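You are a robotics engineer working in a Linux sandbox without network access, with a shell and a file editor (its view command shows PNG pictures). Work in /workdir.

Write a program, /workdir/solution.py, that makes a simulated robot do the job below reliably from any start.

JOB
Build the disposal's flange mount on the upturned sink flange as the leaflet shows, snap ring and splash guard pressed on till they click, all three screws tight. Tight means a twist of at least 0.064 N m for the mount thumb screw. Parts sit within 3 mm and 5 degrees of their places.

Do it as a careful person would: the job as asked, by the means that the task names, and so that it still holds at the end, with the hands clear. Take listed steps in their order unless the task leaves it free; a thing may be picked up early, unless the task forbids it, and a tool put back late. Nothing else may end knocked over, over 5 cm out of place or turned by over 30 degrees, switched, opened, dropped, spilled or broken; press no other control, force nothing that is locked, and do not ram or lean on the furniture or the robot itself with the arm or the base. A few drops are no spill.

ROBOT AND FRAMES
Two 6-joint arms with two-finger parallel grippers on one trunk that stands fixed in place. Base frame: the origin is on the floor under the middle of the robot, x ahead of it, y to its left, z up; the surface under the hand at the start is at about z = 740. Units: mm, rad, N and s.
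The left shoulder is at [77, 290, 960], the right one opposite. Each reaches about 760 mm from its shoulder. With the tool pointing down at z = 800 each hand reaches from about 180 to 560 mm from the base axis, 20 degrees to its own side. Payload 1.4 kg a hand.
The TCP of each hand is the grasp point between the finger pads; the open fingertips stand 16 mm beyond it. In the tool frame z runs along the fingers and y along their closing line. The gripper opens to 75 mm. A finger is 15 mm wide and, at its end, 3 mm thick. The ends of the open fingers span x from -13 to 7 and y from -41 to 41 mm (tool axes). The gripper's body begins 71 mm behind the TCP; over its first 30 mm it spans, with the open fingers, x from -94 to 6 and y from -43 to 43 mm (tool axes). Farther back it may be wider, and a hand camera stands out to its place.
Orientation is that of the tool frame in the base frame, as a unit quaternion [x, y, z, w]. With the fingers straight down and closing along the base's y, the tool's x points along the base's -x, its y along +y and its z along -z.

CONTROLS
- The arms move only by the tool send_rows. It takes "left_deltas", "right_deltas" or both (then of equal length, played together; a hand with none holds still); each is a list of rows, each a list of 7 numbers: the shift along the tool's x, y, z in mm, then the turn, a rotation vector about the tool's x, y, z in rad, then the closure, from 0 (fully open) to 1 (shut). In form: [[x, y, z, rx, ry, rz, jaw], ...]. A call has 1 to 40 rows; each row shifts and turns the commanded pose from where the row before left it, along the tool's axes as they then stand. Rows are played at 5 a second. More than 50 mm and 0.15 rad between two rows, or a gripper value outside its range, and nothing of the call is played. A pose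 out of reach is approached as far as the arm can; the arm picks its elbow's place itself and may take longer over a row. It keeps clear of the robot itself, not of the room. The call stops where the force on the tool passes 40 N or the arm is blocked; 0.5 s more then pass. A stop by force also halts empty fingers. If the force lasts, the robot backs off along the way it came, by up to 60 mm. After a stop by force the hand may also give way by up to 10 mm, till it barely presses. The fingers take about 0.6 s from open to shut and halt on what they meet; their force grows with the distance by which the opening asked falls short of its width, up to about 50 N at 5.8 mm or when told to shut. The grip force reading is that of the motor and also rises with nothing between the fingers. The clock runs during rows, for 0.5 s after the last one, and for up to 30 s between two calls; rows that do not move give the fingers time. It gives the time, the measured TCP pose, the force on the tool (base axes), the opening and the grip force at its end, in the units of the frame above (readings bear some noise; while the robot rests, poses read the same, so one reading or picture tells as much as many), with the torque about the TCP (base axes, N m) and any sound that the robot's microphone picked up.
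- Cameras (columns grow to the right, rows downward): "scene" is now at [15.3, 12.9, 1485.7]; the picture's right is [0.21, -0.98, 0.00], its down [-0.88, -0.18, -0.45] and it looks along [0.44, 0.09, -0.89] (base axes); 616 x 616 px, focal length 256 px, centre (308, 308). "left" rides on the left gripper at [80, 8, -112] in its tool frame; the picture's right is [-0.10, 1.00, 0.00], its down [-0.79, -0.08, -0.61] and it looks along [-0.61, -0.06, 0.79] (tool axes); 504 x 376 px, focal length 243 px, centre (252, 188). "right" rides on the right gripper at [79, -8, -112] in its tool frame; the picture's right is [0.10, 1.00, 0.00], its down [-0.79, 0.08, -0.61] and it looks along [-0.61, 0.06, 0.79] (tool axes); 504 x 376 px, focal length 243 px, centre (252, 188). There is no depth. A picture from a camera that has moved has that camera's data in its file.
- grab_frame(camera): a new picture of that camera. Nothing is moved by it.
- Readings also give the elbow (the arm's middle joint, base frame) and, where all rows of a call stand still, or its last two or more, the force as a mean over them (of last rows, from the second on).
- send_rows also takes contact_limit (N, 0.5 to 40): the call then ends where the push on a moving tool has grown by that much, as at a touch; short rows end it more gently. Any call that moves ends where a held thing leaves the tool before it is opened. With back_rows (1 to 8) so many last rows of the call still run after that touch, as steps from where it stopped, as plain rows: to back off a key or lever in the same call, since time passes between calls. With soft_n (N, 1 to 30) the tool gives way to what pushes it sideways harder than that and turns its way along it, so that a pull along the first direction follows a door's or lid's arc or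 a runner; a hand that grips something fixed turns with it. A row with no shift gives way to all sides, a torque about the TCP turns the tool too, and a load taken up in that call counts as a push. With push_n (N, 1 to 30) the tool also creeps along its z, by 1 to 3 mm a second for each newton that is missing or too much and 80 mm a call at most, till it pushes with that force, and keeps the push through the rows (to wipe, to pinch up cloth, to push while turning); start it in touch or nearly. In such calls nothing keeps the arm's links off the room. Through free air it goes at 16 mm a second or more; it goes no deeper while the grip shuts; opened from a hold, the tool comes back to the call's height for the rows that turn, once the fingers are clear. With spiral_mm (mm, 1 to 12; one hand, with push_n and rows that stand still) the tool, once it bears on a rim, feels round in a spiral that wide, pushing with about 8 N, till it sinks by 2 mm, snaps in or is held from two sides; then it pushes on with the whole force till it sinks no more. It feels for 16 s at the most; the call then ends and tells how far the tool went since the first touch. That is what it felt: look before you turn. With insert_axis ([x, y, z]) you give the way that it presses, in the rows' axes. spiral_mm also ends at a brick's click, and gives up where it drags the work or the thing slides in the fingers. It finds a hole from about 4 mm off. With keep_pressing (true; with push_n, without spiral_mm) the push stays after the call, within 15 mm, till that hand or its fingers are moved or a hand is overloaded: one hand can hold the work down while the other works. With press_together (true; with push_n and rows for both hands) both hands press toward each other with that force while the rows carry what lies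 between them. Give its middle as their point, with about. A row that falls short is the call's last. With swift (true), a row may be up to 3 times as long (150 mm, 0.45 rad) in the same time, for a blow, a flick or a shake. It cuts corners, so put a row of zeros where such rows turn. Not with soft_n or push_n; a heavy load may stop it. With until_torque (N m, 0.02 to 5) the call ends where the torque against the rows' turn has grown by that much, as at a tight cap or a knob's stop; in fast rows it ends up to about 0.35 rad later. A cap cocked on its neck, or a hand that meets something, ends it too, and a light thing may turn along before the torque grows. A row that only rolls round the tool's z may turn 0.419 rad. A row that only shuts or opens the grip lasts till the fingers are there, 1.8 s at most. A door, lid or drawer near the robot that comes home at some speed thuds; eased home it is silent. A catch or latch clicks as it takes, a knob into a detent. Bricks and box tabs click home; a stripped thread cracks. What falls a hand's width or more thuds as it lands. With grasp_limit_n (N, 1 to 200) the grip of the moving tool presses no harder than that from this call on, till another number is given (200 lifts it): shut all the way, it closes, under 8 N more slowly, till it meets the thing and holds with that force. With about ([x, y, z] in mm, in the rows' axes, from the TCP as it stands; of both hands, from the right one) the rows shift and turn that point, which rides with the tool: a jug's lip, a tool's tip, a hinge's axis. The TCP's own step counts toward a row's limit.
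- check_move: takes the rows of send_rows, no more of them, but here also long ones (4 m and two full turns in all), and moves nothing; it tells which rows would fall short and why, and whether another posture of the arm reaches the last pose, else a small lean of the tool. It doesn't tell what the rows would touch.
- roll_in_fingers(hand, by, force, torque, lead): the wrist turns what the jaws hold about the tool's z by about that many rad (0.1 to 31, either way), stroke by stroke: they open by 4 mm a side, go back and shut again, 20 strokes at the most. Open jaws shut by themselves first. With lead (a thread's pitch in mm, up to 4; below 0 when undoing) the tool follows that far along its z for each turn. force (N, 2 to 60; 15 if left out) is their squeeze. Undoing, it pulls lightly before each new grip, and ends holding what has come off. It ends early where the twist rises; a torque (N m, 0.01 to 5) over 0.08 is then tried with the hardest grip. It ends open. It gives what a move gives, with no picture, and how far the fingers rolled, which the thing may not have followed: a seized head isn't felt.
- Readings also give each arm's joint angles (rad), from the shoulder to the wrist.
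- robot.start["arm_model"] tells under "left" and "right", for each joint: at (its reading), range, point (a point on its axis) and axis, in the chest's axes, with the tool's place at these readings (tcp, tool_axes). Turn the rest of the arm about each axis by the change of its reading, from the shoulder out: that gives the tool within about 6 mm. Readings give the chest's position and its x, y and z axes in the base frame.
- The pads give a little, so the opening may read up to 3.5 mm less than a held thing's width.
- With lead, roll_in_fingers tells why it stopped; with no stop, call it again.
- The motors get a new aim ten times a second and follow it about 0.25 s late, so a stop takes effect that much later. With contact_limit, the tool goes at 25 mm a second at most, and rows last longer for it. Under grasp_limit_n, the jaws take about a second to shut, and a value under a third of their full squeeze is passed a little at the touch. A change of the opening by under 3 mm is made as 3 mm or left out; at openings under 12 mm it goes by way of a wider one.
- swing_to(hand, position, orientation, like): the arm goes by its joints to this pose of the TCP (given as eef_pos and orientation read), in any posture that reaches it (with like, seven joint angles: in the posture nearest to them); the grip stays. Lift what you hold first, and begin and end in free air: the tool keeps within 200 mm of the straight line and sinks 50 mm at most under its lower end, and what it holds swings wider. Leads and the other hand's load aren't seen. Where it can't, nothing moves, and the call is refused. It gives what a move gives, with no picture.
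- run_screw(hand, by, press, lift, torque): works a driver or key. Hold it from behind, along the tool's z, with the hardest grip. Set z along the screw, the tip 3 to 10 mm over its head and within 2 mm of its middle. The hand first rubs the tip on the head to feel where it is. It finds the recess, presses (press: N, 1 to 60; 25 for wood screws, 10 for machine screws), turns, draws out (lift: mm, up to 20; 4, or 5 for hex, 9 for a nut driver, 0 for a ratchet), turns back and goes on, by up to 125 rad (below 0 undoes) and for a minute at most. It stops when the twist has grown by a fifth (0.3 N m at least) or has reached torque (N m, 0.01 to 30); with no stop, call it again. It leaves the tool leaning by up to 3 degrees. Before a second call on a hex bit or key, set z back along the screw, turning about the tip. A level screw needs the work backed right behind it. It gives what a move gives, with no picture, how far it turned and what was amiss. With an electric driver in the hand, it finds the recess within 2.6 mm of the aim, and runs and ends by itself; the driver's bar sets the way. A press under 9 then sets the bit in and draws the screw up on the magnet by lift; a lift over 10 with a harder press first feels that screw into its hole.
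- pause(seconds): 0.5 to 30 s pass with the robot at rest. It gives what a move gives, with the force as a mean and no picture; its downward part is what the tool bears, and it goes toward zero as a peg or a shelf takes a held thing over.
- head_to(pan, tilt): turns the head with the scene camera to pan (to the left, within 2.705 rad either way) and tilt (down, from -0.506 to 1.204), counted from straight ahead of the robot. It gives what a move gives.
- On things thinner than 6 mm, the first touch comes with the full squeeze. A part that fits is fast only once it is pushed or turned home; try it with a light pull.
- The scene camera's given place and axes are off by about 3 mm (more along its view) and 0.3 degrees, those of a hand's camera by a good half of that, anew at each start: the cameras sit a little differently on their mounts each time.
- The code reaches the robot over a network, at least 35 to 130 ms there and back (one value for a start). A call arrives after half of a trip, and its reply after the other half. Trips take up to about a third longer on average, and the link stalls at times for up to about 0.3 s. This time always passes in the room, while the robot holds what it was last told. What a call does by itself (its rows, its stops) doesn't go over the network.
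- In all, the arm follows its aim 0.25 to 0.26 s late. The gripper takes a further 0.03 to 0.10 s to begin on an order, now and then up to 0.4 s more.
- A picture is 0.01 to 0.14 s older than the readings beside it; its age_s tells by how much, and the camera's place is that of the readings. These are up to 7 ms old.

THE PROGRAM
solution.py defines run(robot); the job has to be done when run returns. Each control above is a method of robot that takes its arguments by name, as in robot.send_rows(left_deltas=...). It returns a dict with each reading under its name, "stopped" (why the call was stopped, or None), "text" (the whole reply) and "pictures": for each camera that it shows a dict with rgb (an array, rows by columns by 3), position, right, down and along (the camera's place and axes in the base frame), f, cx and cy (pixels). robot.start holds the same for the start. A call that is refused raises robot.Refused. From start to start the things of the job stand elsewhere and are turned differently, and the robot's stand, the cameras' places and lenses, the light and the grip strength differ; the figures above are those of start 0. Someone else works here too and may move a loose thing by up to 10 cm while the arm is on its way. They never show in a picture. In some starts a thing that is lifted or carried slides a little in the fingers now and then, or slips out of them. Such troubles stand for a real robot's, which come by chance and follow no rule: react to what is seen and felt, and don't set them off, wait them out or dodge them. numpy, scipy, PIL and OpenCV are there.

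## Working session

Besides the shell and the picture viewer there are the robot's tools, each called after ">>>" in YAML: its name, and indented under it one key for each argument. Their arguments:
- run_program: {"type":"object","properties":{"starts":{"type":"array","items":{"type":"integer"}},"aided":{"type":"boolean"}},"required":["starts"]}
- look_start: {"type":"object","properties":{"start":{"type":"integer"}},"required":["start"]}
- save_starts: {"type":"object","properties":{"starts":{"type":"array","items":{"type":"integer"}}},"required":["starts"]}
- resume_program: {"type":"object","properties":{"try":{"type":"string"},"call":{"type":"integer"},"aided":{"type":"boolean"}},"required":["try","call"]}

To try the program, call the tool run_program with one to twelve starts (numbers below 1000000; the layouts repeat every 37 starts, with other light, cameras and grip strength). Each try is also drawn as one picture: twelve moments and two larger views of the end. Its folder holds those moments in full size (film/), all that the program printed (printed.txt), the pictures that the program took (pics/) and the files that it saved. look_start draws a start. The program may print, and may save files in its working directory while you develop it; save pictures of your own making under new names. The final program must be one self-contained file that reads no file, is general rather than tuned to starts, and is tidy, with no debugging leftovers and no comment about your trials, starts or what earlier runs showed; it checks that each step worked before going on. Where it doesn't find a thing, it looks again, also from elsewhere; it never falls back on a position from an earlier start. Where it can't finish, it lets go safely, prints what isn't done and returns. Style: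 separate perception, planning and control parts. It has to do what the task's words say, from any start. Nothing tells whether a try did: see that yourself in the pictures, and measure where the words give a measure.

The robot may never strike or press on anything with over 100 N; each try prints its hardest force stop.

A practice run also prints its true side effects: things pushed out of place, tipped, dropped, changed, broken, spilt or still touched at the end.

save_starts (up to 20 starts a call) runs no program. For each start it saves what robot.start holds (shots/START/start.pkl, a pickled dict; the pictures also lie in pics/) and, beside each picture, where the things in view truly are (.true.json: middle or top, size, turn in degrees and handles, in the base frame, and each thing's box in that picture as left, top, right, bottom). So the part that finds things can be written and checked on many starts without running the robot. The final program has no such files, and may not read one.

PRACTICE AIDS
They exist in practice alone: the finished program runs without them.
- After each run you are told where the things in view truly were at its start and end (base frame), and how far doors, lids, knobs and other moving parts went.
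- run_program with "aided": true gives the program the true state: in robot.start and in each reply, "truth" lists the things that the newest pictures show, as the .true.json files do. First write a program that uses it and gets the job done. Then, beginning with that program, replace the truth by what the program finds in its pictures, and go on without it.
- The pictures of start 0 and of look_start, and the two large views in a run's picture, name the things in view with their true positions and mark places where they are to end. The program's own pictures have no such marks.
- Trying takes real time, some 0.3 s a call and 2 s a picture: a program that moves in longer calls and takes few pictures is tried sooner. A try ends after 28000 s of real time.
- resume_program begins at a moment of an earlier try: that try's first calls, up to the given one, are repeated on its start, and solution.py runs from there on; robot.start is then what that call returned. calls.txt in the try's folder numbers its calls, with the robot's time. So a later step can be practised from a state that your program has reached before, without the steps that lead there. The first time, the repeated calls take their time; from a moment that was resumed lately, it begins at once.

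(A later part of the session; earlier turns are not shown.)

```bash
cd /workdir; cat src/h_plan.py
```

```text
# ======================================================================
# Planning: grasps, viewpoints and paths
# ======================================================================

TIP = np.array([4.6, 0, 16.0])
PASSING = 900.0
CAGE = 30.0
ROUND = range(0, 360, 15)


def attitude(yaw, lean):
    """The tool pointing down, its camera side turned by yaw from the robot and its wrist leaning to that side."""
    return turn(z=yaw) @ DOWN @ turn(y=-lean)


def tips_at(point, yaw, lean, x=TIP[0]):
    return shift(*point) @ attitude(yaw, lean) @ shift(-x, 0, -TIP[2])


def viewpoint(point, yaw, lean, distance):
    """A tool pose from which the hand's camera sees a point just short of the fingertips."""
    facing = attitude(yaw, lean)
    place = point - apply(facing, [80 - distance * math.sin(20 * DEG), 0, distance * math.cos(20 * DEG) - 112])
    return pose(facing, (*place[:2], max(place[2], TABLE + 135)))


def hand_points(opening):
    """Points on the outline of the fingers, the gripper's body and the camera, in the tool frame."""
    points = [(104, y, -108) for y in (-15, 15)]
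    points += [(x, y, -71) for x in (7, -27, -60, -94) for y in (-67, -33, 0, 33, 67)]
    for z, thickness in ((16, 2), (12, 2.5), (8, 3.2), (0, 4.7), (-10, 6.6), (-20, 10), (-32, 15), (-45, 20)):
        back = min(2.6, 0.95 * z - 14)
        points += [(x, sign * (opening / 2 + y), z) for sign in (-1, 1)
                   for x, y in ((6.6, 0), (6.6, thickness), (back / 2 + 3.3, thickness / 2), (back, 1))]
    return np.array(points, float)


@dataclass
class Pinch:
    """A way to hold a ring's wall or tab, or at radius 0 a screw's head, with the fingertips at a height on the part.

    The jaws close along the radius, or edgewise, across it.
    """

    radius: float
    azimuths: Sequence[int]
    tips: float
    opening: float
    widths: tuple
    edgewise: bool = False

    def grasps(self, lean):
        """The tool's poses on the part."""
        return [turn(z=azimuth * DEG) @ tips_at((self.radius, 0, self.tips), yaw * DEG, lean, 1 + 8 * max(0.0, lean))
                for azimuth in self.azimuths for yaw in ((0, 180) if self.edgewise else (-90, 90))]

    def holds(self, opening):
        return self.widths[0] <= opening <= self.widths[1]


@dataclass(eq=False)
class Part:
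    """A loose part. Heights are those of its underside over the table.

    It lies about so high and tilted by so much. On the board it starts on at its entry, is let go at its
    lowest, and comes to rest at its seat. The spare pinch only serves to turn it where it lies.
    """

    name: str
    shape: Shape
    weight: float
    lying: float
    sway: float
    entry: float
    lowest: float
    seat: float
    pinches: Sequence[Pinch]
    spare: Optional[Pinch] = None

    @property
    def resting_shape(self):
        return SCREW_IN_SLEEVE if self.shape is SCREW else self.shape

    def leeway(self, spread, keys=False):
        turning = keys and self.shape in (GASKET, MOUNTING_RING)
        return [spread, spread, 6, self.sway, self.sway, 0.06 if turning else 0.001]

    def yaws(self):
        """The yaws that it may have on the board, each with a cost if it is not as the leaflet shows."""
        step = 360 // self.shape.folds if self.shape.folds else ROUND.step
        return [(yaw * DEG, 0 if yaw % step == 0 else 10 + abs(wrap(yaw, step)) / 100) for yaw in ROUND]


BETWEEN_LUGS = [lug + gap for lug in (90, 210, 330) for gap in (30, 45, 60, 75, 90)]
BY_HEAD = Pinch(0, ROUND[:12], 39.5, 34, (15, 23))
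FIBER_GASKET = Part("fiber gasket", GASKET, 0.3, 11, 0.08, 74, 35, 34,
                    [Pinch(74.3, [0], 5, 22, (0.7, 6)), Pinch(74.3, [0], 4, 32, (12, 20), edgewise=True)],
                    Pinch(51, ROUND[3:-2], -0.5, 34, (13, 21)))
BACKUP = Part("backup ring", BACKUP_RING, 1.6, 4, 0.03, 74, 39, 37, [Pinch(66.6, ROUND, 4.5, 22, (0.7, 6))])
MOUNTING = Part("mounting ring", MOUNTING_RING, 2.1, 4, 0.03, 74, 69, 40, [Pinch(46.6, BETWEEN_LUGS, 7, 26, (4, 11))])
SNAP = Part("snap ring", SNAP_RING, 0.2, 10, 0.12, 74, 69, 58,
            [Pinch(46.6, [0], 7, 22, (0.7, 6)), Pinch(46.6, [0], 6, 30, (10, 18), edgewise=True)],
            Pinch(44.8, ROUND[3:-2], -0.5, 22, (1.5, 7)))
THUMB_SCREW = Part("thumb screw", SCREW, 0.3, 7, 0.02, 56, 47, 47.5, [BY_HEAD])
SPLASH_GUARD = Part("splash guard", GUARD, 0.5, 4, 0.03, 74, 68, 68, [Pinch(35.6, ROUND, 13.5, 22, (1.5, 8))])
PARTS = FIBER_GASKET, BACKUP, MOUNTING, SNAP, THUMB_SCREW, SPLASH_GUARD


class Arm:
    """Tells how well one arm can take a pose.

    Cupboards may hang beside the work, so wrist and elbow keep within a span about as wide as the trays lie.
    """

    def __init__(self, kinematics, calibration):
        self.kinematics, self.calibration, self.body = kinematics, calibration, Shape()
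        self.span, self.clearance = 345.0, 9.0
        self.body.solid(-1, 9000, 0, CHEST_TOP, (CHEST_FRONT - 9000, 0))
        self.body.solid(-1, 60, 0, 1060, kinematics.base[:2])

    def work_over(self, trays):
        if len(trays):
            self.span = max(self.span, np.percentile(trays[:, 1] * np.sign(self.kinematics.base[1]), 99) + 20)

    def heading(self, point):
        return math.atan2(*(point[:2] - self.kinematics.base[:2])[::-1])

    def distance(self, point):
        return norm(point[:2] - self.kinematics.base[:2])

    @staticmethod
    def is_blind(tool):
        """Whether the robot's chest hides the fingertips from the hand's camera."""
        tip, eye = apply(tool, [TIP, (80, 0, -112)])
        return tip[2] < CHEST_TOP < eye[2] and np.interp(CHEST_TOP, [tip[2], eye[2]], [tip[0], eye[0]]) < CHEST_FRONT

    def body_gap(self, joints, points):
        """How near points that ride with the tool come to the robot's body."""
        return self.body.gap(apply(self.kinematics.forward(joints)[0], points))

    def strain(self, tool, opening=0.0, obstacles=(), room=3.0):
        """0 for an easy pose, up to about 2 near the arm's limits, and infinite for one that it cannot take."""
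        joints = self.calibration.joints_for(tool, passes=1)
        margin, points = self.kinematics.margin(joints), hand_points(opening)
        if margin < 0.06:
            return math.inf
        reading, (_, _, elbow, *_), _ = self.kinematics.forward(joints)
        outside = max(abs(apply(tool, self.kinematics.wrist)[1]), abs(elbow[1]) + 40) - self.span
        body = self.body.gap(apply(reading, points)) - self.clearance
        gap = min((shape.gap(apply(inverse(frame) @ tool, points)) for shape, frame in obstacles), default=99)
        if outside > 40 or body < 0 or gap < room:
            return math.inf
        costs = 1.2 - 3 * margin, 2 - body / 8, 0.6 - 0.1 * (gap - room), outside / 15, 4 * self.is_blind(tool)
        return sum(max(0.0, cost) for cost in costs)

    def within_reach(self, tool):
        """The pose, or else the nearest one toward the middle of the arm's range; None if there is none."""
        heading = self.heading(tool[:3, 3])
        easy = self.kinematics.base[:2] + 330 * np.array([math.cos(heading), math.sin(heading)])
        way = np.array([max(easy[0], 350), np.clip(easy[1], -220, 220)]) - tool[:2, 3]
        poses = (shift(*share * way, 0) @ tool for share in np.linspace(0, 1, 2 + int(norm(way) / 15)))
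        return next((frame for frame in poses if self.strain(frame, 30) < 1.1), None)


class Transfer:
    """Plans how one arm takes a part from where it lies to one of its goals, which are given with their costs."""

    LEANS = (0, 0), (10, 0.1), (20, 0.5), (-10, 0.8), (27, 1.2), (35, 2.5)

    def __init__(self, arm, part, around_start, around_goal):
        self.arm, self.part, self.around_start, self.around_goal = arm, part, around_start, around_goal
        self.known = {}

    def _strain(self, tool, lift, opening, obstacles):
        key = (lift, opening, *np.round(tool[:3].ravel() * 100).astype(int))
            self.known[key] = self.arm.strain(tool, opening, obstacles)
            if self.known[key] < math.inf:
                self.known[key] += self.arm.strain(shift(0, 0, lift) @ tool, opening)

    def _taking(self, tool, pinch):
        return self._strain(tool, 60, pinch.opening, self.around_start)

    def _giving(self, tool, pinch):
        return self._strain(shift(0, 0, 3) @ tool, 40, 14 + pinch.widths[1], self.around_goal)

    def _easiest(self, pinches, start, goals, letting_go):
        """The least cost, with its pinch and grasp."""
        best = math.inf, None, None
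        for (lean, lean_cost), pinch in itertools.product(self.LEANS, pinches):
            effort = lean_cost + pinch.edgewise + 2.5 * (pinch is self.part.spare)
            for grasp in pinch.grasps(lean * DEG) if effort < best[0] else ():
                taking = effort + self._taking(start @ grasp, pinch)
                for goal, goal_cost in goals:
                    if taking + goal_cost < best[0]:
                        cost = taking + goal_cost + letting_go(goal @ grasp, pinch)
                        best = min(best, (cost, pinch, grasp), key=lambda option: option[0])
        return best

    def plan(self, start, goals, may_turn):
        """The cost, the pinch and the grasp; and the pose in which to lay the part down first, if that is easier."""
        part = self.part
        best = *self._easiest(part.pinches, start, goals, self._giving), None
        for angle in ROUND[1:] if may_turn and part.spare else ():
            turned = start @ turn(z=angle * DEG)
            onward = 2 + abs(wrap(angle, 360)) / 1000 + self._easiest(part.pinches, turned, goals[:1], self._giving)[0]
            if onward < best[0]:
                first = self._easiest([*part.pinches, part.spare], start, [(turned, onward)], self._taking)
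                best = min(best, (*first, turned), key=lambda option: option[0])
        return best


def plan_drag(arms, board, trays):
    """The pull toward the robot after which both arms work best on the board.

    The board keeps off the trays, and comes hardly nearer than they lie, so that it stays on the table.
    """
    def covered(frame):
        local = apply(inverse(frame), np.c_[trays, np.full(len(trays), TABLE)])
        return (np.abs(local[:, :2]).max(1) < 108).sum()

    def cost(pull):
        near, far = sorted(arm.distance(board[:3, 3] + pull) for arm in arms)
        return max(0, near - 440) + 0.7 * max(0, far - 510) + 0.1 * norm(pull) + 12 * pull.any()

    front = apply(board, [(x, y, 0) for x in (-100, 100) for y in (-100, 100)])[:, 0].min()
    room = min(board[0, 3] - 380, front - np.percentile(trays[:, 0], 1) + 30) if len(trays) else 0
    pulls = [np.zeros(3)]
    for angle in np.arange(-30, 31, 10) * DEG:
        for length in range(20, 111, 5):
            pull = -length * np.array([math.cos(angle), math.sin(angle), 0])
            if -pull[0] > room or covered(shift(*pull) @ board) > covered(board) + 3:
                break
            pulls.append(pull)
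    return min(pulls, key=cost)


def plan_hold(arm, board, pull, tips, obstacles):
    """The pinch of the neck's wall, relative to the board, by which the arm can best pull the board; or None."""
    ahead = (math.atan2(pull[1], pull[0]) - yaw_of(board)) / DEG

    def cost(option):
        tool = board @ option[0]
        return option[1] * DEG + arm.strain(tool, 22, obstacles) + arm.strain(shift(0, 0, 40) @ tool) \
            + arm.strain(shift(*pull) @ tool, 22)

    best = min(((grasp, abs(side) + lean) for side in range(-60, 61, 15) for lean in (0, 10, 20)
                for grasp in Pinch(40.5, [ahead + side], tips, 22, (2, 8)).grasps(lean * DEG)), key=cost)
    return best[0] if cost(best) < math.inf else None


def plan_presses(arm, board, ear):
    """Poses, the best first, in which the open fingertips straddle the neck as near its middle as they can."""
    def straddle(azimuth, distance, z):
        return board @ turn(z=azimuth) @ tips_at((distance, 0, z), 0, 0, 6.6)

    def cost(azimuth):
        tool = straddle(azimuth, 19, 59)
        if min(abs(wrap(azimuth + side * 61 * DEG - ear)) for side in (-1, 1)) < 24 * DEG:
            return math.inf
        return arm.strain(tool, 75) + arm.strain(shift(0, 0, 50) @ tool, 75) + arm.distance(tool[:3, 3]) / 100

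    options, chosen = sorted((cost(azimuth), azimuth) for azimuth in np.array(ROUND) * DEG), []
    for value, azimuth in options:
        if value < math.inf and all(abs(wrap(azimuth - other)) > 40 * DEG for other in chosen):
            chosen.append(azimuth)
    return [inverse(board) @ straddle(azimuth, 19, 0) for azimuth in chosen]


def over_head(head, yaw, lean):
    """The tool's pose that has a screw's head between the fingertips."""
    return tips_at(head, yaw, lean, 8 * lean)


def plan_stroke(arm, head, obstacles):
    """The tool's lean, and its yaws over the longest clockwise turn that it can give a screw's head."""
    best = 0, []
    for lean in (0, 8 * DEG, 14 * DEG):
        run = []
        for yaw in arm.heading(head) + np.arange(104, -105, -8) * DEG:
            tool = over_head(head, yaw, lean)
            fits = arm.strain(tool, 34, obstacles) + arm.strain(shift(0, 0, 30) @ tool) < math.inf
            run = run + [yaw] if fits else []
            best = max(best, (lean, run), key=lambda option: len(option[1]))
        if len(best[1]) >= 20:
            break
    return best


def plan_lug(arm, ring, lugs, may_turn):
    """The one of these lugs on which the arm can best work, and by how much to turn the mounting ring for that."""
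    def cost(option):
        lug, angle = option
        distance = arm.distance(apply(ring @ turn(z=lug + angle), (LUG_RING, 0, 0)))
        return max(0, distance - 440) + distance / 50 + 12 * bool(angle) + abs(angle) / DEG / 6

    return min(itertools.product(lugs, np.arange(-120, 121, 10) * DEG if may_turn else [0.0]), key=cost)


def plan_push(arms, ring, screws, angle):
    """How open jaws can lead a screw's head round the neck.

    Gives the arm, the tool's pose on the mounting ring, and as much of the angle as it can go; or None.
    """
    def cost(option):
        arm, grasp, awkward = option
        tools = [ring @ turn(z=way) @ grasp for way in (0, angle / 2, angle + math.copysign(12 * DEG, angle))]
        return awkward + sum(arm.strain(tool, CAGE) + arm.strain(shift(0, 0, 30) @ tool)
                             + arm.distance(tool[:3, 3]) / 300 for tool in tools)

    options = [(arm, turn(z=lug) @ over_head((LUG_RING, 0, height + BY_HEAD.tips), side + skew, lean),
                abs(skew) + 2 * lean)
               for arm in arms for lug, height in screws.items() for side in (0, math.pi)
               for skew in (0, -20 * DEG, 20 * DEG) for lean in (0, 14 * DEG)]
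    for most in (70 * DEG, 35 * DEG, 15 * DEG):
        angle = float(np.clip(angle, -most, most))
        best = min(options, key=cost)
        if cost(best) < math.inf:
            return best[0], best[1], angle
    return None
```

```bash
cd /workdir; cat src/k_hand.py
```

```text
# ======================================================================
# Control: one hand
# ======================================================================

class Trouble(Exception):
    """A step did not work."""


class OutOfReach(Trouble):
    """The arm cannot take a pose."""


class Hand:
    """Moves one tool to true poses, allowing for the arm's errors, friction and give."""

    LAG = np.array([4.5, 11, 9, 6, 8, 7]) / 1000
    STIFFNESS = np.array([80, 80, 80, 10, 10, 10]) * 1000

    def __init__(self, robot, side):
        self.robot, self.side, self.sign = robot, side, 1 if side == "left" else -1
        self.kinematics = Kinematics(robot.start["arm_model"][side], np.array(robot.start["chest position"]))
        self._read(robot.start)
        self.aim, self.closure, self.report = self.reading, 1 - min(self.opening, 75) / 75, ""
        self.way, self.sag, self.load = np.zeros(6), np.zeros(6), None
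        picture = robot.start["pictures"][side]
        axes = Rotation.from_matrix(np.c_[picture["right"], picture["down"], picture["along"]]).as_matrix()
        self.calibration = Calibration(self.kinematics, inverse(self.reading) @ pose(axes, picture["position"]))
        self.arm = Arm(self.kinematics, self.calibration)

    def _read(self, reply):
        self.reading = pose(Rotation.from_quat(reply[self.side + "_orientation"]).as_matrix(),
                            reply[self.side + "_eef_pos"])
        self.opening = reply[self.side + "_gripper_width"]
        self.force = np.array(reply[self.side + "_contact_force"])
        self.posture = [float(angle) for angle in reply[self.side + "_joint angles"]]
        self.joints = self.kinematics.solve(self.reading)
        if self.joints is None:
            self.joints = np.array(self.posture)[self.kinematics.moving]

    @property
    def tool(self):
        return self.calibration.tool(self.joints, self.way)

    def look(self):
        """A picture, taken once the arm has stopped swaying."""
        for _ in range(6):
            before = self.reading
            self._read(self.robot.pause(seconds=0.5))
            if norm(offset(self.reading, before)[:3]) < 0.5:
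                break
            LOG('      sway', offset(self.reading, before)[:3])  # dev
        picture = self.robot.grab_frame(camera=self.side)["pictures"][self.side]
        view = View(picture, self.calibration.camera(self.tool), self.side, self.opening)
        KEEP(self, view)  # dev
        return view

    def joints_for(self, target, way=None):
        joints = self.calibration.joints_for(target, self.way if way is None else way)
        if self.kinematics.margin(joints) < 0:
            raise OutOfReach(f"the {self.side} hand cannot reach {target[:3, 3].round()}")
        return joints

    def send(self, aims, rest=0, **options):
        """Plays rows through these aims, which are poses as the motors read them; tells whether all were played."""
        rows, last, pace = [], self.aim, 2.5 if options.get("swift") else 1
        for aim in aims:
            start, change = last, offset(aim, last)
            parts = math.ceil(max(1e-6, norm(change[:3]) / 45, norm(change[3:]) / 0.148) / pace)
            for part in range(1, parts + 1):
                point = nudged(start, change * part / parts)
                step, last = inverse(last) @ point, point
                rows.append([*map(float, step[:3, 3]), *map(float, rotation_vector(step)), float(self.closure)])
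        rows += [[0, 0, 0, 0, 0, 0, float(self.closure)]] * rest
        self.report = ""
        for first in range(0, len(rows), 40):
            reply = self.robot.send_rows(**{self.side + "_deltas": rows[first:first + 40]}, **options)
            self._read(reply)
            self.report += reply["text"]
            if reply["stopped"] or "out of reach" in reply["text"]:
                self.aim, self.sag = self.reading, np.zeros(6)
                self.renew_aim()
                return False
        self.aim = last
        return True

    def renew_aim(self):
        """Gives the arm its aim anew, as a stop of either hand resets the aims of both."""
        try:
            self._read(self.robot.swing_to(hand=self.side, position=self.aim[:3, 3].tolist(), like=self.posture,
                                           orientation=Rotation.from_matrix(self.aim[:3, :3]).as_quat().tolist()))
        except self.robot.Refused:
            pass

    def _give(self, joints, force, point):
        """How far the soft joints give when the tool exerts a force at a point."""
        tool, points, axes = self.kinematics.forward(joints)
        return np.cross(axes, apply(tool, point) - points) @ force / self.STIFFNESS

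    def _aim_for(self, joints):
        lift = self._give(joints, self.load.part.weight * UP, self.load.held[:3, 3]) if self.load else 0
        return self.kinematics.forward(joints + self.LAG * self.way + self.sag + lift)[0]

    def _insist(self, played):
        if played:
            return
        if "out of reach" in self.report:
            self.arm.clearance += 4
            raise OutOfReach(f"the {self.side} hand fell short")
        raise Trouble(f"the {self.side} hand was stopped")

    def follow(self, path, rest=1, **options):
        """Moves through joint angles, each motor leading by what its friction takes."""
        aims, farthest = [], self.joints
        for joints in path:
            change = joints - farthest
            moving = (change * self.way > 0) | (np.abs(change) > 0.002)
            self.way, farthest = np.where(moving, np.sign(change), self.way), np.where(moving, joints, farthest)
            aims.append(self._aim_for(joints))
        return self.send(aims, rest, **options)

    def move(self, *targets, stride=25.0):
        """Goes straight from pose to pose."""
        path = []
        for start, target in zip((self.tool, *targets), targets):
            change = offset(target, start)
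            count = max(1, math.ceil(norm(change[:3]) / stride), math.ceil(norm(change[3:]) * 250 / stride))
            path += [self.joints_for(nudged(start, change * k / count)) for k in range(1, count + 1)]
        self._insist(self.follow(path))

    def rise(self, height, stride=25.0):
        """Goes up by a height, and toward the robot as far as the arm's length makes it."""
        above = shift(0, 0, height) @ self.tool
        if self.kinematics.margin(self.calibration.joints_for(above, self.way)) < 0.02:
            above = self.arm.within_reach(above)
        if above is None:
            raise OutOfReach(f"the {self.side} hand cannot rise")
        self.move(above, stride=stride)

    def lift_to(self, height):
        if self.tool[2, 3] < height - 5:
            self.rise(height - self.tool[2, 3])

    def swing(self, target, stride=25.0):
        """Goes to a pose by the joints, never sinking under the lower end, and bowing out round the robot's body."""
        start, goal, first = self.joints, self.joints_for(target), self.tool
        count = max(1, math.ceil(norm(target[:3, 3] - first[:3, 3]) / stride),
                    math.ceil(np.abs(goal - start).max() * 250 / stride))
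        outline = np.vstack([hand_points(self.opening), *([self.load.outline] if self.load else [])])
        room = min(22, self.arm.body_gap(start, outline), self.arm.body_gap(goal, outline)) - 2

        def waypoint(share, bow):
            joints = start + (goal - start) * share
            frame = shift(bow * math.sin(math.pi * share), 0, 0) @ self.calibration.tool(joints)
            frame[2, 3] = max(frame[2, 3], min(first[2, 3], target[2, 3]))
            moved = self.calibration.joints_for(frame)
            return moved if self.kinematics.margin(moved) > 0 else joints

        for bow in range(0, 101, 20):
            path = [waypoint(k / count, bow) for k in range(1, count)]
            if all(self.arm.body_gap(joints, outline) > room for joints in path):
                break
        if bow: LOG('      bow', bow)  # dev
        self._insist(self.follow(path + [goal]))

    def travel(self, target, height=PASSING):
        """Goes up to a clear height, across, and down to a pose."""
        self.lift_to(height)
        above = shift(0, 0, max(0.0, height - target[2, 3])) @ target
        if self.kinematics.margin(self.calibration.joints_for(above, self.way)) < 0.02:
            above = self.arm.within_reach(above)
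        if above is None:
            raise OutOfReach(f"the {self.side} hand cannot reach {target[:3, 3].round()}")
        self.swing(above)
        if not np.allclose(above, target):
            self.move(target)

    def settle(self, target, tolerance=0.5, run_up=15.0, tries=5, point=(0, 0, 0)):
        """Comes down on a pose again and again, till the given point of the tool stops on its mark."""
        change = self.joints_for(target) - self.joints_for(shift(0, 0, run_up) @ target)
        way = np.where(np.abs(change) > 0.004, np.sign(change), [1, 1, -1, -1, 1, 1])
        goal = self.joints_for(target, way)
        start = goal - way * np.maximum(np.abs(change), [0.012, 0.025, 0.025, 0.02, 0.02, 0.02])
        for attempt in range(tries):
            lifted = shift(0, 0, max(0.0, target[2, 3] + run_up / 2 - self.tool[2, 3])) @ self.tool
            self._insist(self.follow([self.joints_for(lifted), start - 0.004 * way]))
            self.way = way
            self._insist(self.send([self._aim_for(start + (goal - start) * k / 3) for k in range(4)], 1))
            self.sag = self.sag + (goal - self.joints) / min(3.0, attempt + 1.3)
            self.sag /= max(1.0, np.abs(self.sag).max() / 0.025)
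            miss = apply(self.tool, point) - apply(target, point)
            LOG('      settle', attempt, 'miss', miss, 'f', self.force, 'sag', self.sag * 1000)  # dev
            if norm(miss[:2]) < tolerance and abs(miss[2]) < 2 * tolerance:
                return

    def bear(self, targets, forces, rest=1):
        """Leans on poses with forces, by aiming as far beyond them as the soft joints give."""
        path = [self.joints_for(target) for target in targets]
        return self.send([self.kinematics.forward(joints + self._give(joints, force, TIP))[0]
                          for joints, force in zip(path, forces)], rest)

    def grip(self, opening, force=200):
        self.closure, self.sag = 1 - opening / 75, np.zeros(6)
        self.send([], 1, grasp_limit_n=force)

    def park(self):
        home = pose(DOWN, (290, self.sign * 330, 960))
        if norm(self.tool[:3, 3] - home[:3, 3]) > 40:
            self.travel(home)
```

```bash
cd /workdir; cat src/m_job.py
```

```text
# ======================================================================
# Control: looking round and moving parts
# ======================================================================

class Load:
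    """A part in a hand: where it was taken from, and its pose in the tool frame when gripped and now."""

    def __init__(self, hand, part, pinch, origin):
        self.hand, self.part, self.pinch, self.origin = hand, part, pinch, origin
        self.gripped = self.held = inverse(hand.tool) @ origin

    @property
    def frame(self):
        return self.hand.tool @ self.held

    @property
    def outline(self):
        return apply(self.held, self.part.shape.rows[::4, :3])

    @property
    def carrying_height(self):
        return TABLE + 112 + self.hand.tool[2, 3] - self.frame[2, 3]

    def tool_for(self, frame):
        return frame @ inverse(self.held)

    def is_lower(self, by):
        """Takes in that it is lower than it looked, and so farther along the camera's line of sight."""
        ray = self.frame[:3, 3] - self.hand.calibration.camera(self.hand.tool)[:3, 3]
        self.gripped = self.held = inverse(self.hand.tool) @ shift(*ray * by / -ray[2]) @ self.frame


class Worker:
    """The two hands, of which one works at a time, and what they have seen."""

    SIDES = (0, 20), (70, 20), (-70, 20), (35, 30), (-35, 30), (100, 10), (-100, 10), (0, 0)

    def __init__(self, robot):
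        self.hands = Hand(robot, "left"), Hand(robot, "right")
        self.bench, self.working = Bench(PARTS), self.hands[1]

    @property
    def load(self):
        return self.hands[0].load or self.hands[1].load

    def load_shapes(self):
        return [(self.load.part.shape, self.load.frame)] if self.load else []

    def nearest_hands(self, frame):
        return sorted(self.hands, key=lambda hand: hand.arm.distance(frame[:3, 3]))

    def make_room_for(self, hand):
        if hand is not self.working:
            self.working.park()
            self.working = hand
            hand.renew_aim()

    def look_at(self, hand, point, yaw, lean, distance):
        """A view of a point with an empty hand, or None if the arm cannot take the pose."""
        target = hand.arm.within_reach(viewpoint(point, yaw, lean, distance))
        if target is None:
            return None
        self.make_room_for(hand)
        if hand.closure < 1:
            hand.lift_to(TABLE + 135)
            hand.grip(0)
        try:
            hand.travel(target, TABLE + 135)
        except OutOfReach:
            return None
        return hand.look()

    def find_flange(self, hand):
        """Looks for the board where it was last seen, and then all over the table in front of the robot."""
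        places = [shift(x, y, TABLE) for y in (0, 150, -150) for x in (420, 540, 320)]
        if self.bench.board is not None:
            places = [self.bench.board] + [pose(self.bench.board, place[:3, 3]) for place in places]
        for place in places:
            point = place[:3, 3]
            view = self.look_at(hand, point, hand.arm.heading(point) / 2, 10 * DEG, 390)
            if view and self.bench.see_board(view, near=None if place is self.bench.board else place):
                return
        raise Trouble("the sink flange was not found")

    def check_board(self, hand, close=False):
        """A view from where the hand is, in which the board has been found where it was."""
        before, view = self.bench.board, self.see_load() if hand.load else hand.look()
        seen = (self.bench.track_board if close else self.bench.see_board)(view, self.load_shapes())
        if not seen or norm(self.bench.board[:2, 3] - before[:2, 3]) > 20:
            raise Trouble("the sink flange is no longer where it was")
        return view

    def fit_fingers(self, hand):
        """Learns where the hand's camera sits from its picture of the open fingers."""
        for x in (0, 0, 100, 200):
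            view = hand.look()
            view.blocked[:] = False
            fit = fit_shape(view, finger_shape(hand.opening), hand.tool, [2, 2, 2, 0.002, 0.002, 0.002],
                            (6, 4, 2.5, 1.5, 1, 1))
            LOG('   fingers %.2f' % fit.support, offset(inverse(hand.tool) @ fit.frame, np.eye(4)))  # dev
            if fit.support > 0.6:
                hand.calibration.mount = inverse(fit.frame) @ view.camera
                return
            hand.travel(pose(DOWN, (300 + x, hand.sign * 330, 920)))

    def calibrate(self, hand):
        """Learns the arm's errors from views of the board; gives the signs of where its label is."""
        hand.calibration.forget()
        self.find_flange(hand)
        signs = np.zeros(4)
        for yaw, lean in ((0, 30), (55, 0), (-45, 5), (-90, 30), (-115, 5), (-20, 15), (-70, 15)):
            view = self.look_at(hand, apply(self.bench.board, (0, 0, 20)), hand.sign * yaw * DEG, lean * DEG, 300)
            fit = view and self.bench.see_board(view)
            if fit:
                hand.calibration.learn(hand.joints, hand.way, fit)
                self.bench.board = hand.calibration.board
                signs += label_signs(fit)
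                LOG('   cal', yaw, lean, 'misfit %.1f' % hand.calibration.misfit, fmt(self.bench.board), label_signs(fit))  # dev
            if hand.calibration.misfit > 80:
                raise Trouble("the sink flange did not keep still")
            if len(hand.calibration.sightings) == 5:
                return signs
        raise Trouble("the sink flange was seen from too few sides")

    def survey(self, hand, parts, yaw=0.0, y=270):
        """Scans one hand's side of the table for loose parts."""
        for x, lean in ((310, 5), (450, 10), (590, 20)):
            point = np.array([x, hand.sign * y, TABLE])
            view = self.look_at(hand, point, yaw, lean * DEG, 380)
            if view:
                self.bench.scan(view, point, parts)

    def inspect(self, hand, part, frame):
        """Looks at a loose part from side after side till its pose is clear; None if it is not there."""
        profile, point, misses, confirmed = np.zeros(360), frame[:3, 3], 0, False
        for yaw, lean in self.SIDES:
            view = self.look_at(hand, point, hand.arm.heading(point) + yaw * DEG, lean * DEG, 250)
            if not view:
                continue
            fits = self.bench.find(view, part, point, 25) or self.bench.find(view, part, point, 140, 8)
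            if not fits:
                misses += 1
                if misses >= 2 + 2 * confirmed:
                    break
                continue
            centred, point, confirmed = norm(fits[0].frame[:2, 3] - point[:2]) < 25, fits[0].frame[:3, 3], True
            if not centred:
                profile[:] = 0
            found = read_turn(fits[0], profile, self.bench.stack()) if part.shape.folds else fits[0].frame
            if found is not None and centred:
                return found
        return None

    def locate(self, part, count=1):
        """The pose of a loose part; of several alike, the one nearest the robot."""
        for yaw, y in ((0, 270), (0.7, 130), (-0.7, 400), (None, None)):
            while self.bench.sightings[part]:
                likeliest = sorted(self.bench.sightings[part], key=lambda sighting: -sighting[0])[:count]
                frame = min((place for _, place in likeliest), key=lambda place: place[0, 3])
                found = self.inspect(self.nearest_hands(frame)[0], part, frame)
                self.bench.forget(part, frame)
                if found is not None:
                    self.bench.note(part, found, 2.0)
                    return found
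            for hand in self.hands if y else ():
                self.survey(hand, [part], yaw * hand.sign, y)
        raise Trouble(f"the {part.name} was not found")

    def feeder(self, part):
        """The hand on whose side a loose part lies."""
        sightings = self.bench.sightings[part]
        return self.nearest_hands(max(sightings, key=lambda sighting: sighting[0])[1] if sightings else self.locate(part))[0]

    def pick(self, hand, part, frame, pinch, grasp):
        """Pinches a loose part and lifts it."""
        def seen():
            place = self.bench.refit(hand.look(), part, frame)
            if place is None:
                raise Trouble(f"the {part.name} is no longer where it was")
            return place

        self.make_room_for(hand)
        hand.grip(pinch.opening)
        hand.travel(shift(0, 0, 60) @ frame @ grasp, TABLE + 135)
        frame = seen()
        hand.move(shift(0, 0, 25) @ frame @ grasp)
        frame = seen()
        for _ in range(3):
            hand.settle(frame @ grasp, 1.0, run_up=22, tries=3)
            frame = seen()
            miss = apply(inverse(frame @ grasp) @ hand.tool, TIP) - TIP
            LOG('   before grip miss', miss)  # dev
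            if np.all(np.abs(miss) < [1.6, 2.0, 1.6]):
                break
        load = Load(hand, part, pinch, frame)
        hand.grip(0)
        LOG('   gripped', hand.opening)  # dev
        if not pinch.holds(hand.opening):
            raise Trouble(f"the {part.name} is not between the fingers")
        hand.load = load
        hand.rise(25, stride=5)
        hand.rise(25)
        self.see_load()
        self.bench.forget(part, frame)

    def see_load(self):
        """Looks how the load sits in the fingers now; gives the view."""
        load = self.load
        if not load.pinch.holds(load.hand.opening):
            raise Trouble(f"the {load.part.name} slipped out of the fingers")
        view = load.hand.look()
        fit, slid = fit_held(view, load.part.shape, load.hand.tool, load.held, load.gripped, self.bench.stack())
        held = inverse(load.hand.tool) @ fit.frame
        LOG('      held', load.part.name, 'open', load.hand.opening, 'sup %.2f' % fit.support, 'slid', offset(held, load.gripped) * [1, 1, 1, 57, 57, 57], TRUE(load.part.name, True))  # dev
        SHOW(view, 'held', [(load.part.shape, fit.frame)])  # dev
        if fit.support > 0.45:
            load.held, load.gripped = held, held if slid else load.gripped
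        return view

    def see_load_over(self, lug, yaw):
        """The load's pose relative to its goal, from one view of both."""
        view = self.check_board(self.load.hand, close=True)
        if lug is not None:
            self.bench.see_lugs(view, self.load_shapes())
        place = inverse(self.bench.foot(lug) @ turn(z=yaw)) @ self.load.frame
        LOG('   over', fmt(place), 'f', self.load.hand.force)  # dev
        return place

    def lower(self, lug, yaw):
        """Centres the load over the neck or a lug, starts it on, and lets go of it as low as the fingers can go.

        Each time that it lands on the rim, the aim is put right by where it landed, and later also varied a little.
        """
        load, hand, part = self.load, self.load.hand, self.load.part
        depth, correction = min(9, part.entry - part.lowest), np.zeros(2)

        def at(height, aside=(0, 0)):
            return load.tool_for(self.bench.foot(lug) @ turn(z=yaw) @ shift(*aside, height))

        for attempt in range(12):
            aside = correction + (attempt > 2) * np.array([math.cos(2.4 * attempt), math.sin(2.4 * attempt)])
            for _ in range(4):
                hand.settle(at(part.entry + 3.5, aside), 0.6, tries=4, point=load.held[:3, 3])
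                place = self.see_load_over(lug, yaw)
                if norm(place[:2, 3] - aside) < 1.0 and tilt_of(place) < 2 * DEG:
                    break
            hand.move(at(part.entry - depth, aside), stride=3)
            place = self.see_load_over(lug, yaw)
            sunk = part.entry - place[2, 3]
            if sunk > depth / 2 and (norm(place[:2, 3]) < 6 if lug else norm(place[:2, 3]) < 3 and tilt_of(place) < 3 * DEG):
                break
            correction = np.clip(correction - 0.4 * (place[:2, 3] - aside + correction), -2, 2)
            if lug and abs(sunk) < depth / 2 and hand.force[2] > 3:
                load.is_lower(0.7 * (0.3 - sunk))
            hand.rise(12, stride=4)
        else:
            raise Trouble(f"the {part.name} would not go on")
        LOG('   attempts', attempt + 1)  # dev
        if part.lowest < part.entry - depth:
            hand.move(at(part.lowest), stride=4)
        self.release()

    def release(self):
        hand = self.load.hand
        hand.load = None
        hand.grip(hand.opening + 13)
        hand.rise(20, stride=6)
        hand.rise(40)

    def put_down(self, frame):
        """Lays the load down in a pose."""
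        load, hand = self.load, self.load.hand
        hand.travel(load.tool_for(shift(0, 0, 30) @ frame), load.carrying_height - 40)
        self.see_load()
        hand.settle(load.tool_for(shift(0, 0, 20) @ frame), 1.0, tries=3)
        hand.move(load.tool_for(frame), stride=4)
        self.bench.note(load.part, frame, 2.0)
        self.release()

    def put_back(self):
        """Lays the load down where it was taken from."""
        load = self.load
        load.hand.travel(load.tool_for(shift(0, 0, 50) @ load.origin), load.carrying_height)
        self.put_down(load.origin)

    def recover(self):
        """After trouble: frees any hand that holds no part, and lifts both clear."""
        for hand in self.hands:
            if hand.load and not hand.load.pinch.holds(hand.opening):
                hand.load = None
            if hand.tool[2, 3] < TABLE + 130:
                if hand.closure == 1 and hand.opening > 0.6 and not hand.load:
                    hand.grip(hand.opening + 13)
                hand.rise(25, stride=6)
                hand.lift_to(TABLE + 140)
```

```bash
cd /workdir; cat src/n_steps.py
```

```text
# ======================================================================
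# The job
# ======================================================================

class Job(Worker):
    """The leaflet's steps. Each can be called again after trouble, and goes on from what is done."""

    def __init__(self, robot):
        super().__init__(robot)
        self.label, self.lug = np.zeros(4), None

    def learn_arm(self, hand):
        if hand.closure < 0.1:
            self.fit_fingers(hand)
        self.label += self.calibrate(hand)
        hand.calibration.agree_with(self.hands[0].calibration)
        self.bench.board = hand.calibration.board
        self.survey(hand, PARTS)
        hand.arm.work_over(self.bench.trays)
        LOG('   span', hand.arm.span)  # dev

    def read_label(self):
        """Turns the board's frame so that it lies as in the leaflet."""
        LOG('label', self.label)  # dev
        self.bench.board = self.bench.board @ turn(z=self.label.argmax() * math.pi / 2)
        LOG('board', fmt(self.bench.board))  # dev

    def bring_board(self):
        """Pulls the board nearer by its neck, if it lies too far away for the arms."""
        bench = self.bench
        pull = plan_drag([hand.arm for hand in self.hands], bench.board, bench.trays)
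        LOG('   pull', pull)  # dev
        if not pull.any() or SPLASH_GUARD in bench.mounted:
            return
        tips = 62 if SNAP in bench.mounted else 59
        holds = ((hand, plan_hold(hand.arm, bench.board, pull, tips, bench.stack()[1:]))
                 for hand in self.nearest_hands(bench.board))
        hand, hold = next((option for option in holds if option[1] is not None), (None, None))
        if hand is None:
            return
        self.make_room_for(hand)
        hand.grip(22)
        hand.travel(shift(0, 0, 35) @ bench.board @ hold)
        self.check_board(hand)
        hand.move(bench.board @ hold, stride=8)
        hand.grip(0)
        LOG('   neck', hand.opening)  # dev
        if not 2 < hand.opening < 8:
            raise Trouble("the flange's neck is not between the fingers")
        start, way = hand.tool, pull / norm(pull)
        for step in range(1, 40):
            force = min(2.0 * step, 12.0) * (way + 0.3 * UP)
            pulled = hand.bear([shift(*way * 5 * max(0, step - 6)) @ start], [force])
            if not pulled or (hand.tool - start)[:3, 3] @ way > norm(pull) - 4:
                break
        LOG('   pulled', (hand.tool - start)[:3, 3])  # dev
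        hand.move(hand.tool)
        bench.board = hand.tool @ inverse(start) @ bench.board
        hand.grip(20)
        hand.rise(45, stride=10)
        self.check_board(hand)

    def fetch(self, part, lug):
        """Picks a part up in such a way that it can be put on; for that it may first be turned where it lies."""
        bench = self.bench
        for may_turn in (True, True, False):
            frame = self.locate(part, 1 if lug is None else 3 - len(bench.screws))
            goals = [(bench.foot(lug) @ level(0, 0, part.lowest, yaw), cost) for yaw, cost in part.yaws()]
            for hand in self.nearest_hands(frame):
                transfer = Transfer(hand.arm, part, bench.around(frame), bench.stack())
                cost, pinch, grasp, turned = transfer.plan(frame, goals, may_turn)
                LOG('   plan', hand.side, cost, grasp is not None and fmt(grasp), 'turned', turned is not None and fmt(turned))  # dev
                if grasp is not None:
                    break
            else:
                bench.forget(part, frame)
                raise Trouble(f"the {part.name} lies where it cannot be taken")
            self.pick(hand, part, frame, pinch, grasp)
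            if turned is None:
                return
            self.put_down(turned)

    def choose_yaw(self, lug):
        load, foot = self.load, self.bench.foot(lug)

        def cost(option):
            tool = load.tool_for(foot @ level(0, 0, load.part.lowest, option[0]))
            return option[1] + load.hand.arm.strain(tool, 14 + load.pinch.widths[1], self.bench.stack(), 0.5) \
                + load.hand.arm.strain(shift(0, 0, 40) @ tool)

        best = min(load.part.yaws(), key=cost)
        LOG('   goal', best[0] / DEG, cost(best))  # dev
        if cost(best) == math.inf or load.pinch is load.part.spare:
            self.put_back()
            raise Trouble(f"the {load.part.name} cannot be put on as it is held")
        return best[0]

    def carry(self, lug):
        """Brings the load over the neck or a lug, following the board if it has been moved; gives the load's yaw."""
        load, bench = self.load, self.bench
        for back in (0, 60, 120, 0, 0):
            yaw, before = self.choose_yaw(lug), bench.foot(lug)
            tool = load.tool_for(before @ level(0, 0, load.part.entry + 30, yaw))
            if back:
                tool = load.hand.arm.within_reach(tool @ shift(-0.1 * back, 0, -1.5 * back))
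                if tool is None:
                    continue
            load.hand.travel(tool, load.carrying_height)
            view = self.see_load()
            seen = bench.see_board(view, self.load_shapes()) and (lug is None or bench.see_lugs(view, self.load_shapes()))
            if seen and not back and norm(bench.foot(lug)[:2, 3] - before[:2, 3]) < 15:
                return yaw
        raise Trouble("the sink flange is not in view")

    def put_on(self, part, lug=None):
        """Puts a ring over the neck, the guard into it, or a screw into a lug of the mounting ring."""
        bench = self.bench
        if part not in bench.mounted and lug not in bench.screws:
            if not self.load:
                self.bring_board()
                self.fetch(part, lug)
            hand, yaw = self.load.hand, self.carry(lug)
            self.lower(lug, yaw)
            if lug is None:
                bench.mounted[part] = level(0, 0, part.seat, yaw)
            else:
                bench.screws[lug] = part.seat
        else:
            hand = self.nearest_hands(bench.board)[0]
            self.find_flange(hand)
        view = self.check_board(hand)
        if MOUNTING in bench.mounted:
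            bench.see_lugs(view)
        fit = bench.see_mounted(view, part, lug)
        place = inverse(bench.board) @ fit.frame
        if fit.support < 0.4 or abs(place[2, 3] - part.seat) > 4 or tilt_of(place) > 5 * DEG:
            raise Trouble(f"the {part.name} does not sit in its place")

    def press(self, hand, spot, approach, height, most):
        """Presses down with the fingertips, harder and harder, till something snaps; tells whether it did."""
        bench = self.bench

        def at(z, inward=0.0):
            return bench.board @ shift(0, 0, z) @ spot @ shift(inward, 0, 0)

        hand.travel(at(height + 40, -approach))
        self.check_board(hand)
        for _ in range(3):
            hand.settle(at(height + 19 if approach else height + 6, -approach), 0.7)
            self.check_board(hand, close=True)
            if norm((hand.tool - at(0, -approach))[:2, 3]) < 1.2:
                break
        if approach:
            hand.move(at(height + 7, -approach), at(height + 7, approach), stride=3)
        hand.move(at(height, approach), stride=3)
        self.check_board(hand, True)  # dev
        LOG('   tips', apply(inverse(bench.board) @ hand.tool, (6.6, 0, 16)))  # dev
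        for force in range(6, most + 1, 2):
            bearing = hand.bear([at(height, approach)], [-force * UP])
            LOG('      press', force, hand.force, 'lead %.0f' % norm((hand.aim - hand.reading)[:3, 3]))  # dev
            snapped = "heard:" in hand.report
            if snapped or not bearing:
                break
        if bearing:
            hand.bear([at(height, approach)] * 3, [-share * force * UP for share in (0.6, 0.3, 0)])
        hand.move(at(height + 7, -approach), at(height + 40, -approach), stride=8)
        view = self.check_board(hand)  # dev
        bench.see_mounted(view, SNAP if approach else SPLASH_GUARD)  # dev
        return snapped

    def press_snap_ring(self):
        bench = self.bench
        for hand in self.nearest_hands(bench.board):
            for spot in plan_presses(hand.arm, bench.board, yaw_of(bench.mounted[SNAP]))[:3]:
                self.make_room_for(hand)
                hand.grip(75)
                if self.press(hand, spot, 1.8, 59, 36):
                    bench.mounted[SNAP] = laid(bench.mounted[SNAP], 56)
                    return
        raise Trouble("the snap ring did not click")

    def press_guard(self):
        bench = self.bench
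        for hand in self.nearest_hands(bench.board):
            for yaw in (0, 0.8, -0.8):
                yaw += hand.arm.heading(bench.board[:3, 3]) - yaw_of(bench.board)
                spots = [tips_at((0, 0, 0), yaw, lean * DEG) for lean in (0, 10, 20)]
                spot = min(spots, key=lambda spot: hand.arm.strain(bench.board @ shift(0, 0, 110) @ spot, 69))
                self.make_room_for(hand)
                hand.grip(69)
                if self.press(hand, spot, 0, 89, 36):
                    bench.mounted[SPLASH_GUARD] = laid(bench.mounted[SPLASH_GUARD], 66)
                    return
        raise Trouble("the splash guard did not click")

    def head_of(self, lug):
        """The point on a screw's axis at which the fingertips stand when they grip its head."""
        return apply(self.bench.place_of(THUMB_SCREW, lug), (0, 0, BY_HEAD.tips))

    def see_screw(self, hand, lug, close=True):
        """Notes where a screw stands and how deep it is in its lug."""
        bench, view = self.bench, self.check_board(hand, close)
        bench.see_lugs(view)
        fit = bench.see_mounted(view, THUMB_SCREW, lug, play=1.5)
        if fit.support > 0.5:
            bench.screws[lug] = np.clip((inverse(bench.board) @ fit.frame)[2, 3], SEATED_SCREW, THUMB_SCREW.seat)

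    def stroke(self, hand, lug, angles, ring_yaw):
        """Grips a screw's head and turns it clockwise through these angles, or till it stalls; gives how far.

        The mounting ring turns freely, so the stroke also draws it toward the yaw that it should keep.
        """
        bench, pinch = self.bench, BY_HEAD
        axis = apply(inverse(hand.tool), self.head_of(lug)) * [1, 0, 1]
        hand.grip(0, force=22)
        if not pinch.holds(hand.opening):
            raise Trouble("a thumb screw's head is not between the fingers")
        start, head = hand.tool, apply(hand.tool, axis)
        misturn = np.clip(wrap(bench.ring_yaw - ring_yaw), -6 * DEG, 6 * DEG)
        drift = apply(twist(UP, bench.board[:3, 3], -misturn), head) - head
        drift[2] = -min(angles[-1] / (2 * math.pi), bench.screws[lug] - SEATED_SCREW)
        path = [shift(*drift * angle / angles[-1]) @ twist(UP, head, -angle) @ start for angle in angles]
        opening = hand.opening  # dev
        hand.follow([hand.joints_for(tool) for tool in path], until_torque=0.1)
        stalled, turned = "torque grew" in hand.report, wrap(yaw_of(start @ inverse(hand.tool)) - 2) + 2
        LOG('   stroke h %.1f' % bench.screws[lug], 'axis', axis, 'open', opening, hand.opening, 'turned %.0f' % (turned / DEG), stalled, 'drift', drift, 'end', apply(hand.tool, axis) - head, 'f', hand.force)  # dev
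        before, after = (math.atan2(*apply(inverse(bench.board), point)[1::-1])
                         for point in (self.head_of(lug), apply(hand.tool, axis)))
        bench.ring_yaw += wrap(after - before)
        bench.screws[lug] = max(SEATED_SCREW, bench.screws[lug] - turned / (2 * math.pi))
        hand.grip(pinch.opening)
        return turned, stalled

    def tighten(self, lug):
        """Turns a screw stroke by stroke till it stalls twice running."""
        bench = self.bench
        hand = self.nearest_hands(bench.foot(lug))[0]
        self.offer_lug(hand, [lug])
        lean, yaws = plan_stroke(hand.arm, self.head_of(lug), bench.stack(lug))
        LOG('   strokes', hand.side, lean, len(yaws))  # dev
        if len(yaws) < 6:
            raise Trouble("a thumb screw cannot be reached")

        def at(yaw):
            return over_head(self.head_of(lug), yaw, lean)

        self.make_room_for(hand)
        hand.grip(BY_HEAD.opening)
        hand.travel(shift(0, 0, 30) @ at(yaws[0]), TABLE + 135)
        self.see_screw(hand, lug, close=False)
        hand.settle(at(yaws[0]), 0.8, run_up=18, tries=3)
        fix, stalls, ring_yaw = np.zeros(3), 0, bench.ring_yaw
        for _ in range(round(700 / len(yaws))):
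            self.see_screw(hand, lug)
            miss = apply(inverse(at(yaws[0])) @ hand.tool, TIP) - TIP
            LOG('   before stroke miss', miss, 'fix', fix)  # dev
            if np.any(np.abs(miss) > [2.2, 3.5, 2.2]):
                hand.settle(at(yaws[0]), 1.0, run_up=18, tries=3)
            turned, stalled = self.stroke(hand, lug, yaws[0] - np.array(yaws[1:]), ring_yaw)
            stalls = stalls + 1 if stalled and (not stalls or turned < 0.9) else 0
            if stalls == 2:
                hand.rise(30, stride=10)
                self.see_screw(hand, lug)
                if bench.screws[lug] > SEATED_SCREW + 2.5:
                    raise Trouble("a thumb screw is stuck before its seat")
                bench.screws[lug] = SEATED_SCREW
                return
            back = [yaw for yaw in yaws[::2] if yaws[0] - yaw < turned - 0.05][::-1] or yaws[:1]
            hand.follow([hand.joints_for(shift(*fix) @ at(yaw)) for yaw in back], swift=True)
            fix -= 0.7 * (hand.tool - at(yaws[0]))[:3, 3] * (len(back) > 5)
        raise Trouble("a thumb screw does not get tight")

    def push_ring(self, hand, grasp, goal):
        """Sets the open jaws round a screw's head and leads it on till the mounting ring has this yaw."""
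        bench = self.bench

        def at(yaw):
            return bench.board @ turn(z=yaw) @ grasp

        self.make_room_for(hand)
        hand.grip(CAGE)
        hand.travel(shift(0, 0, 30) @ at(bench.ring_yaw), TABLE + 135)
        bench.see_lugs(self.check_board(hand))
        hand.settle(at(bench.ring_yaw), 1.0, run_up=18, tries=3)
        way, play = np.sign(wrap(goal - bench.ring_yaw)), (CAGE / 2 - 9.7) / LUG_RING
        lead = play + 3 * DEG
        for _ in range(6):
            here = yaw_of(inverse(bench.board) @ hand.tool @ inverse(grasp))
            angle = wrap(goal + way * lead - here)
            hand.move(*(at(here + angle * share) for share in np.linspace(0, 1, 2 + int(abs(angle) / 0.1))[1:]), stride=4)
            fingers = apply(inverse(bench.board) @ hand.tool, TIP)[:2] @ [1, 1j] / (apply(grasp, TIP)[:2] @ [1, 1j])
            bench.ring_yaw = np.angle(fingers) - way * play
            bench.see_lugs(self.check_board(hand, close=True))
            short = way * wrap(goal - bench.ring_yaw)
            LOG('   pushed: short %.1f lead %.1f fingers %.1f' % (short / DEG, lead / DEG, np.angle(fingers) / DEG), hand.force)  # dev
            if short < 1.2 * DEG:
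                break
            lead += min(0.8 * short, 8 * DEG)
        hand.move(at(bench.ring_yaw), stride=4)
        hand.rise(30, stride=10)
        bench.see_lugs(self.check_board(hand))

    def turn_ring(self, angle, tolerance):
        """Turns the mounting ring, which stays free on the neck, by its screws."""
        bench, goal = self.bench, self.bench.ring_yaw + angle
        for _ in range(7):
            angle = wrap(goal - bench.ring_yaw)
            LOG('   ring to go %.1f' % (angle / DEG))  # dev
            if abs(angle) < tolerance:
                return
            plan = plan_push([hand.arm for hand in self.hands], bench.board @ turn(z=bench.ring_yaw), bench.screws, angle)
            if plan is None:
                break
            arm, grasp, angle = plan
            hand = next(hand for hand in self.hands if hand.arm is arm)
            self.push_ring(hand, grasp, bench.ring_yaw + angle)
        raise Trouble("the mounting ring does not turn")

    def offer_lug(self, hand, lugs):
        """Chooses one of these lugs, and turns it toward the hand if it is too far away."""
        bench = self.bench
        lug, angle = plan_lug(hand.arm, bench.board @ turn(z=bench.ring_yaw), lugs, bool(bench.screws))
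        LOG('   lug', lug / DEG, 'turn', angle / DEG)  # dev
        self.turn_ring(angle, 9 * DEG)
        return lug

    def mount_screw(self, rank):
        bench = self.bench
        if len(bench.screws) == rank and not self.load:
            self.bring_board()
            self.lug = self.offer_lug(self.feeder(THUMB_SCREW), [lug for lug in LUG_ANGLES if lug not in bench.screws])
        self.put_on(THUMB_SCREW, self.lug)

    def align_lugs(self):
        """Turns the mounting ring to how the leaflet shows it."""
        self.turn_ring(-wrap(self.bench.ring_yaw, 120 * DEG), 2.2 * DEG)

    def steps(self):
        steps = [("look round with the left hand", lambda: self.learn_arm(self.hands[0])),
                 ("look round with the right hand", lambda: self.learn_arm(self.hands[1])),
                 ("find the front of the board", self.read_label)]
        steps += [(f"put on the {part.name}", lambda part=part: self.put_on(part)) for part in PARTS[:4]]
        steps += [("press the snap ring home", self.press_snap_ring)]
        for rank in range(3):
            steps += [(f"put in screw {rank + 1}", lambda rank=rank: self.mount_screw(rank)),
                      (f"tighten screw {rank + 1}", lambda: self.tighten(self.lug))]
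        return steps + [("set the mounting ring straight", self.align_lugs),
                        ("put on the splash guard", lambda: self.put_on(SPLASH_GUARD)),
                        ("press the splash guard home", self.press_guard)]

    def attempt(self, step, tries=4):
        for tries_left in range(tries - 1, -1, -1):
            try:
                return step()
            except Trouble as trouble:
                LOG('TROUBLE', trouble, traceback.extract_tb(trouble.__traceback__)[-2].name)  # dev
                if not tries_left:
                    raise
                self.recover()
                if not self.load and self.bench.board is not None:
                    self.find_flange(self.nearest_hands(self.bench.board)[0])

    def finish(self):
        """Lets go of any load and takes both hands away."""
        for action in (self.recover, lambda: self.load and self.put_back(), *(hand.park for hand in self.hands)):
            try:
                action()
            except Trouble as trouble:
                print("While clearing away:", trouble)


def run(robot):
    robot = Spy(robot)  # dev
    if RESUME: job = RESTORE(robot, RESUME)  # dev
    else:  # dev
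        job = Job(robot)  # dev
    # final: job = Job(robot)
    steps = job.steps()
    for index, (name, step) in enumerate(steps):
        if index < getattr(job, 'index', 0) or index >= STOP: continue  # dev
        job.index = index; CHECKPOINT(job, name)  # dev
        try:
            job.attempt(step)
        except Trouble as trouble:
            print(f"Stopped: {trouble}. Not done:", "; ".join(name for name, _ in steps[index:]))
            break
    job.finish()
    LOG('END t=%.0f' % robot.clock)  # dev
```

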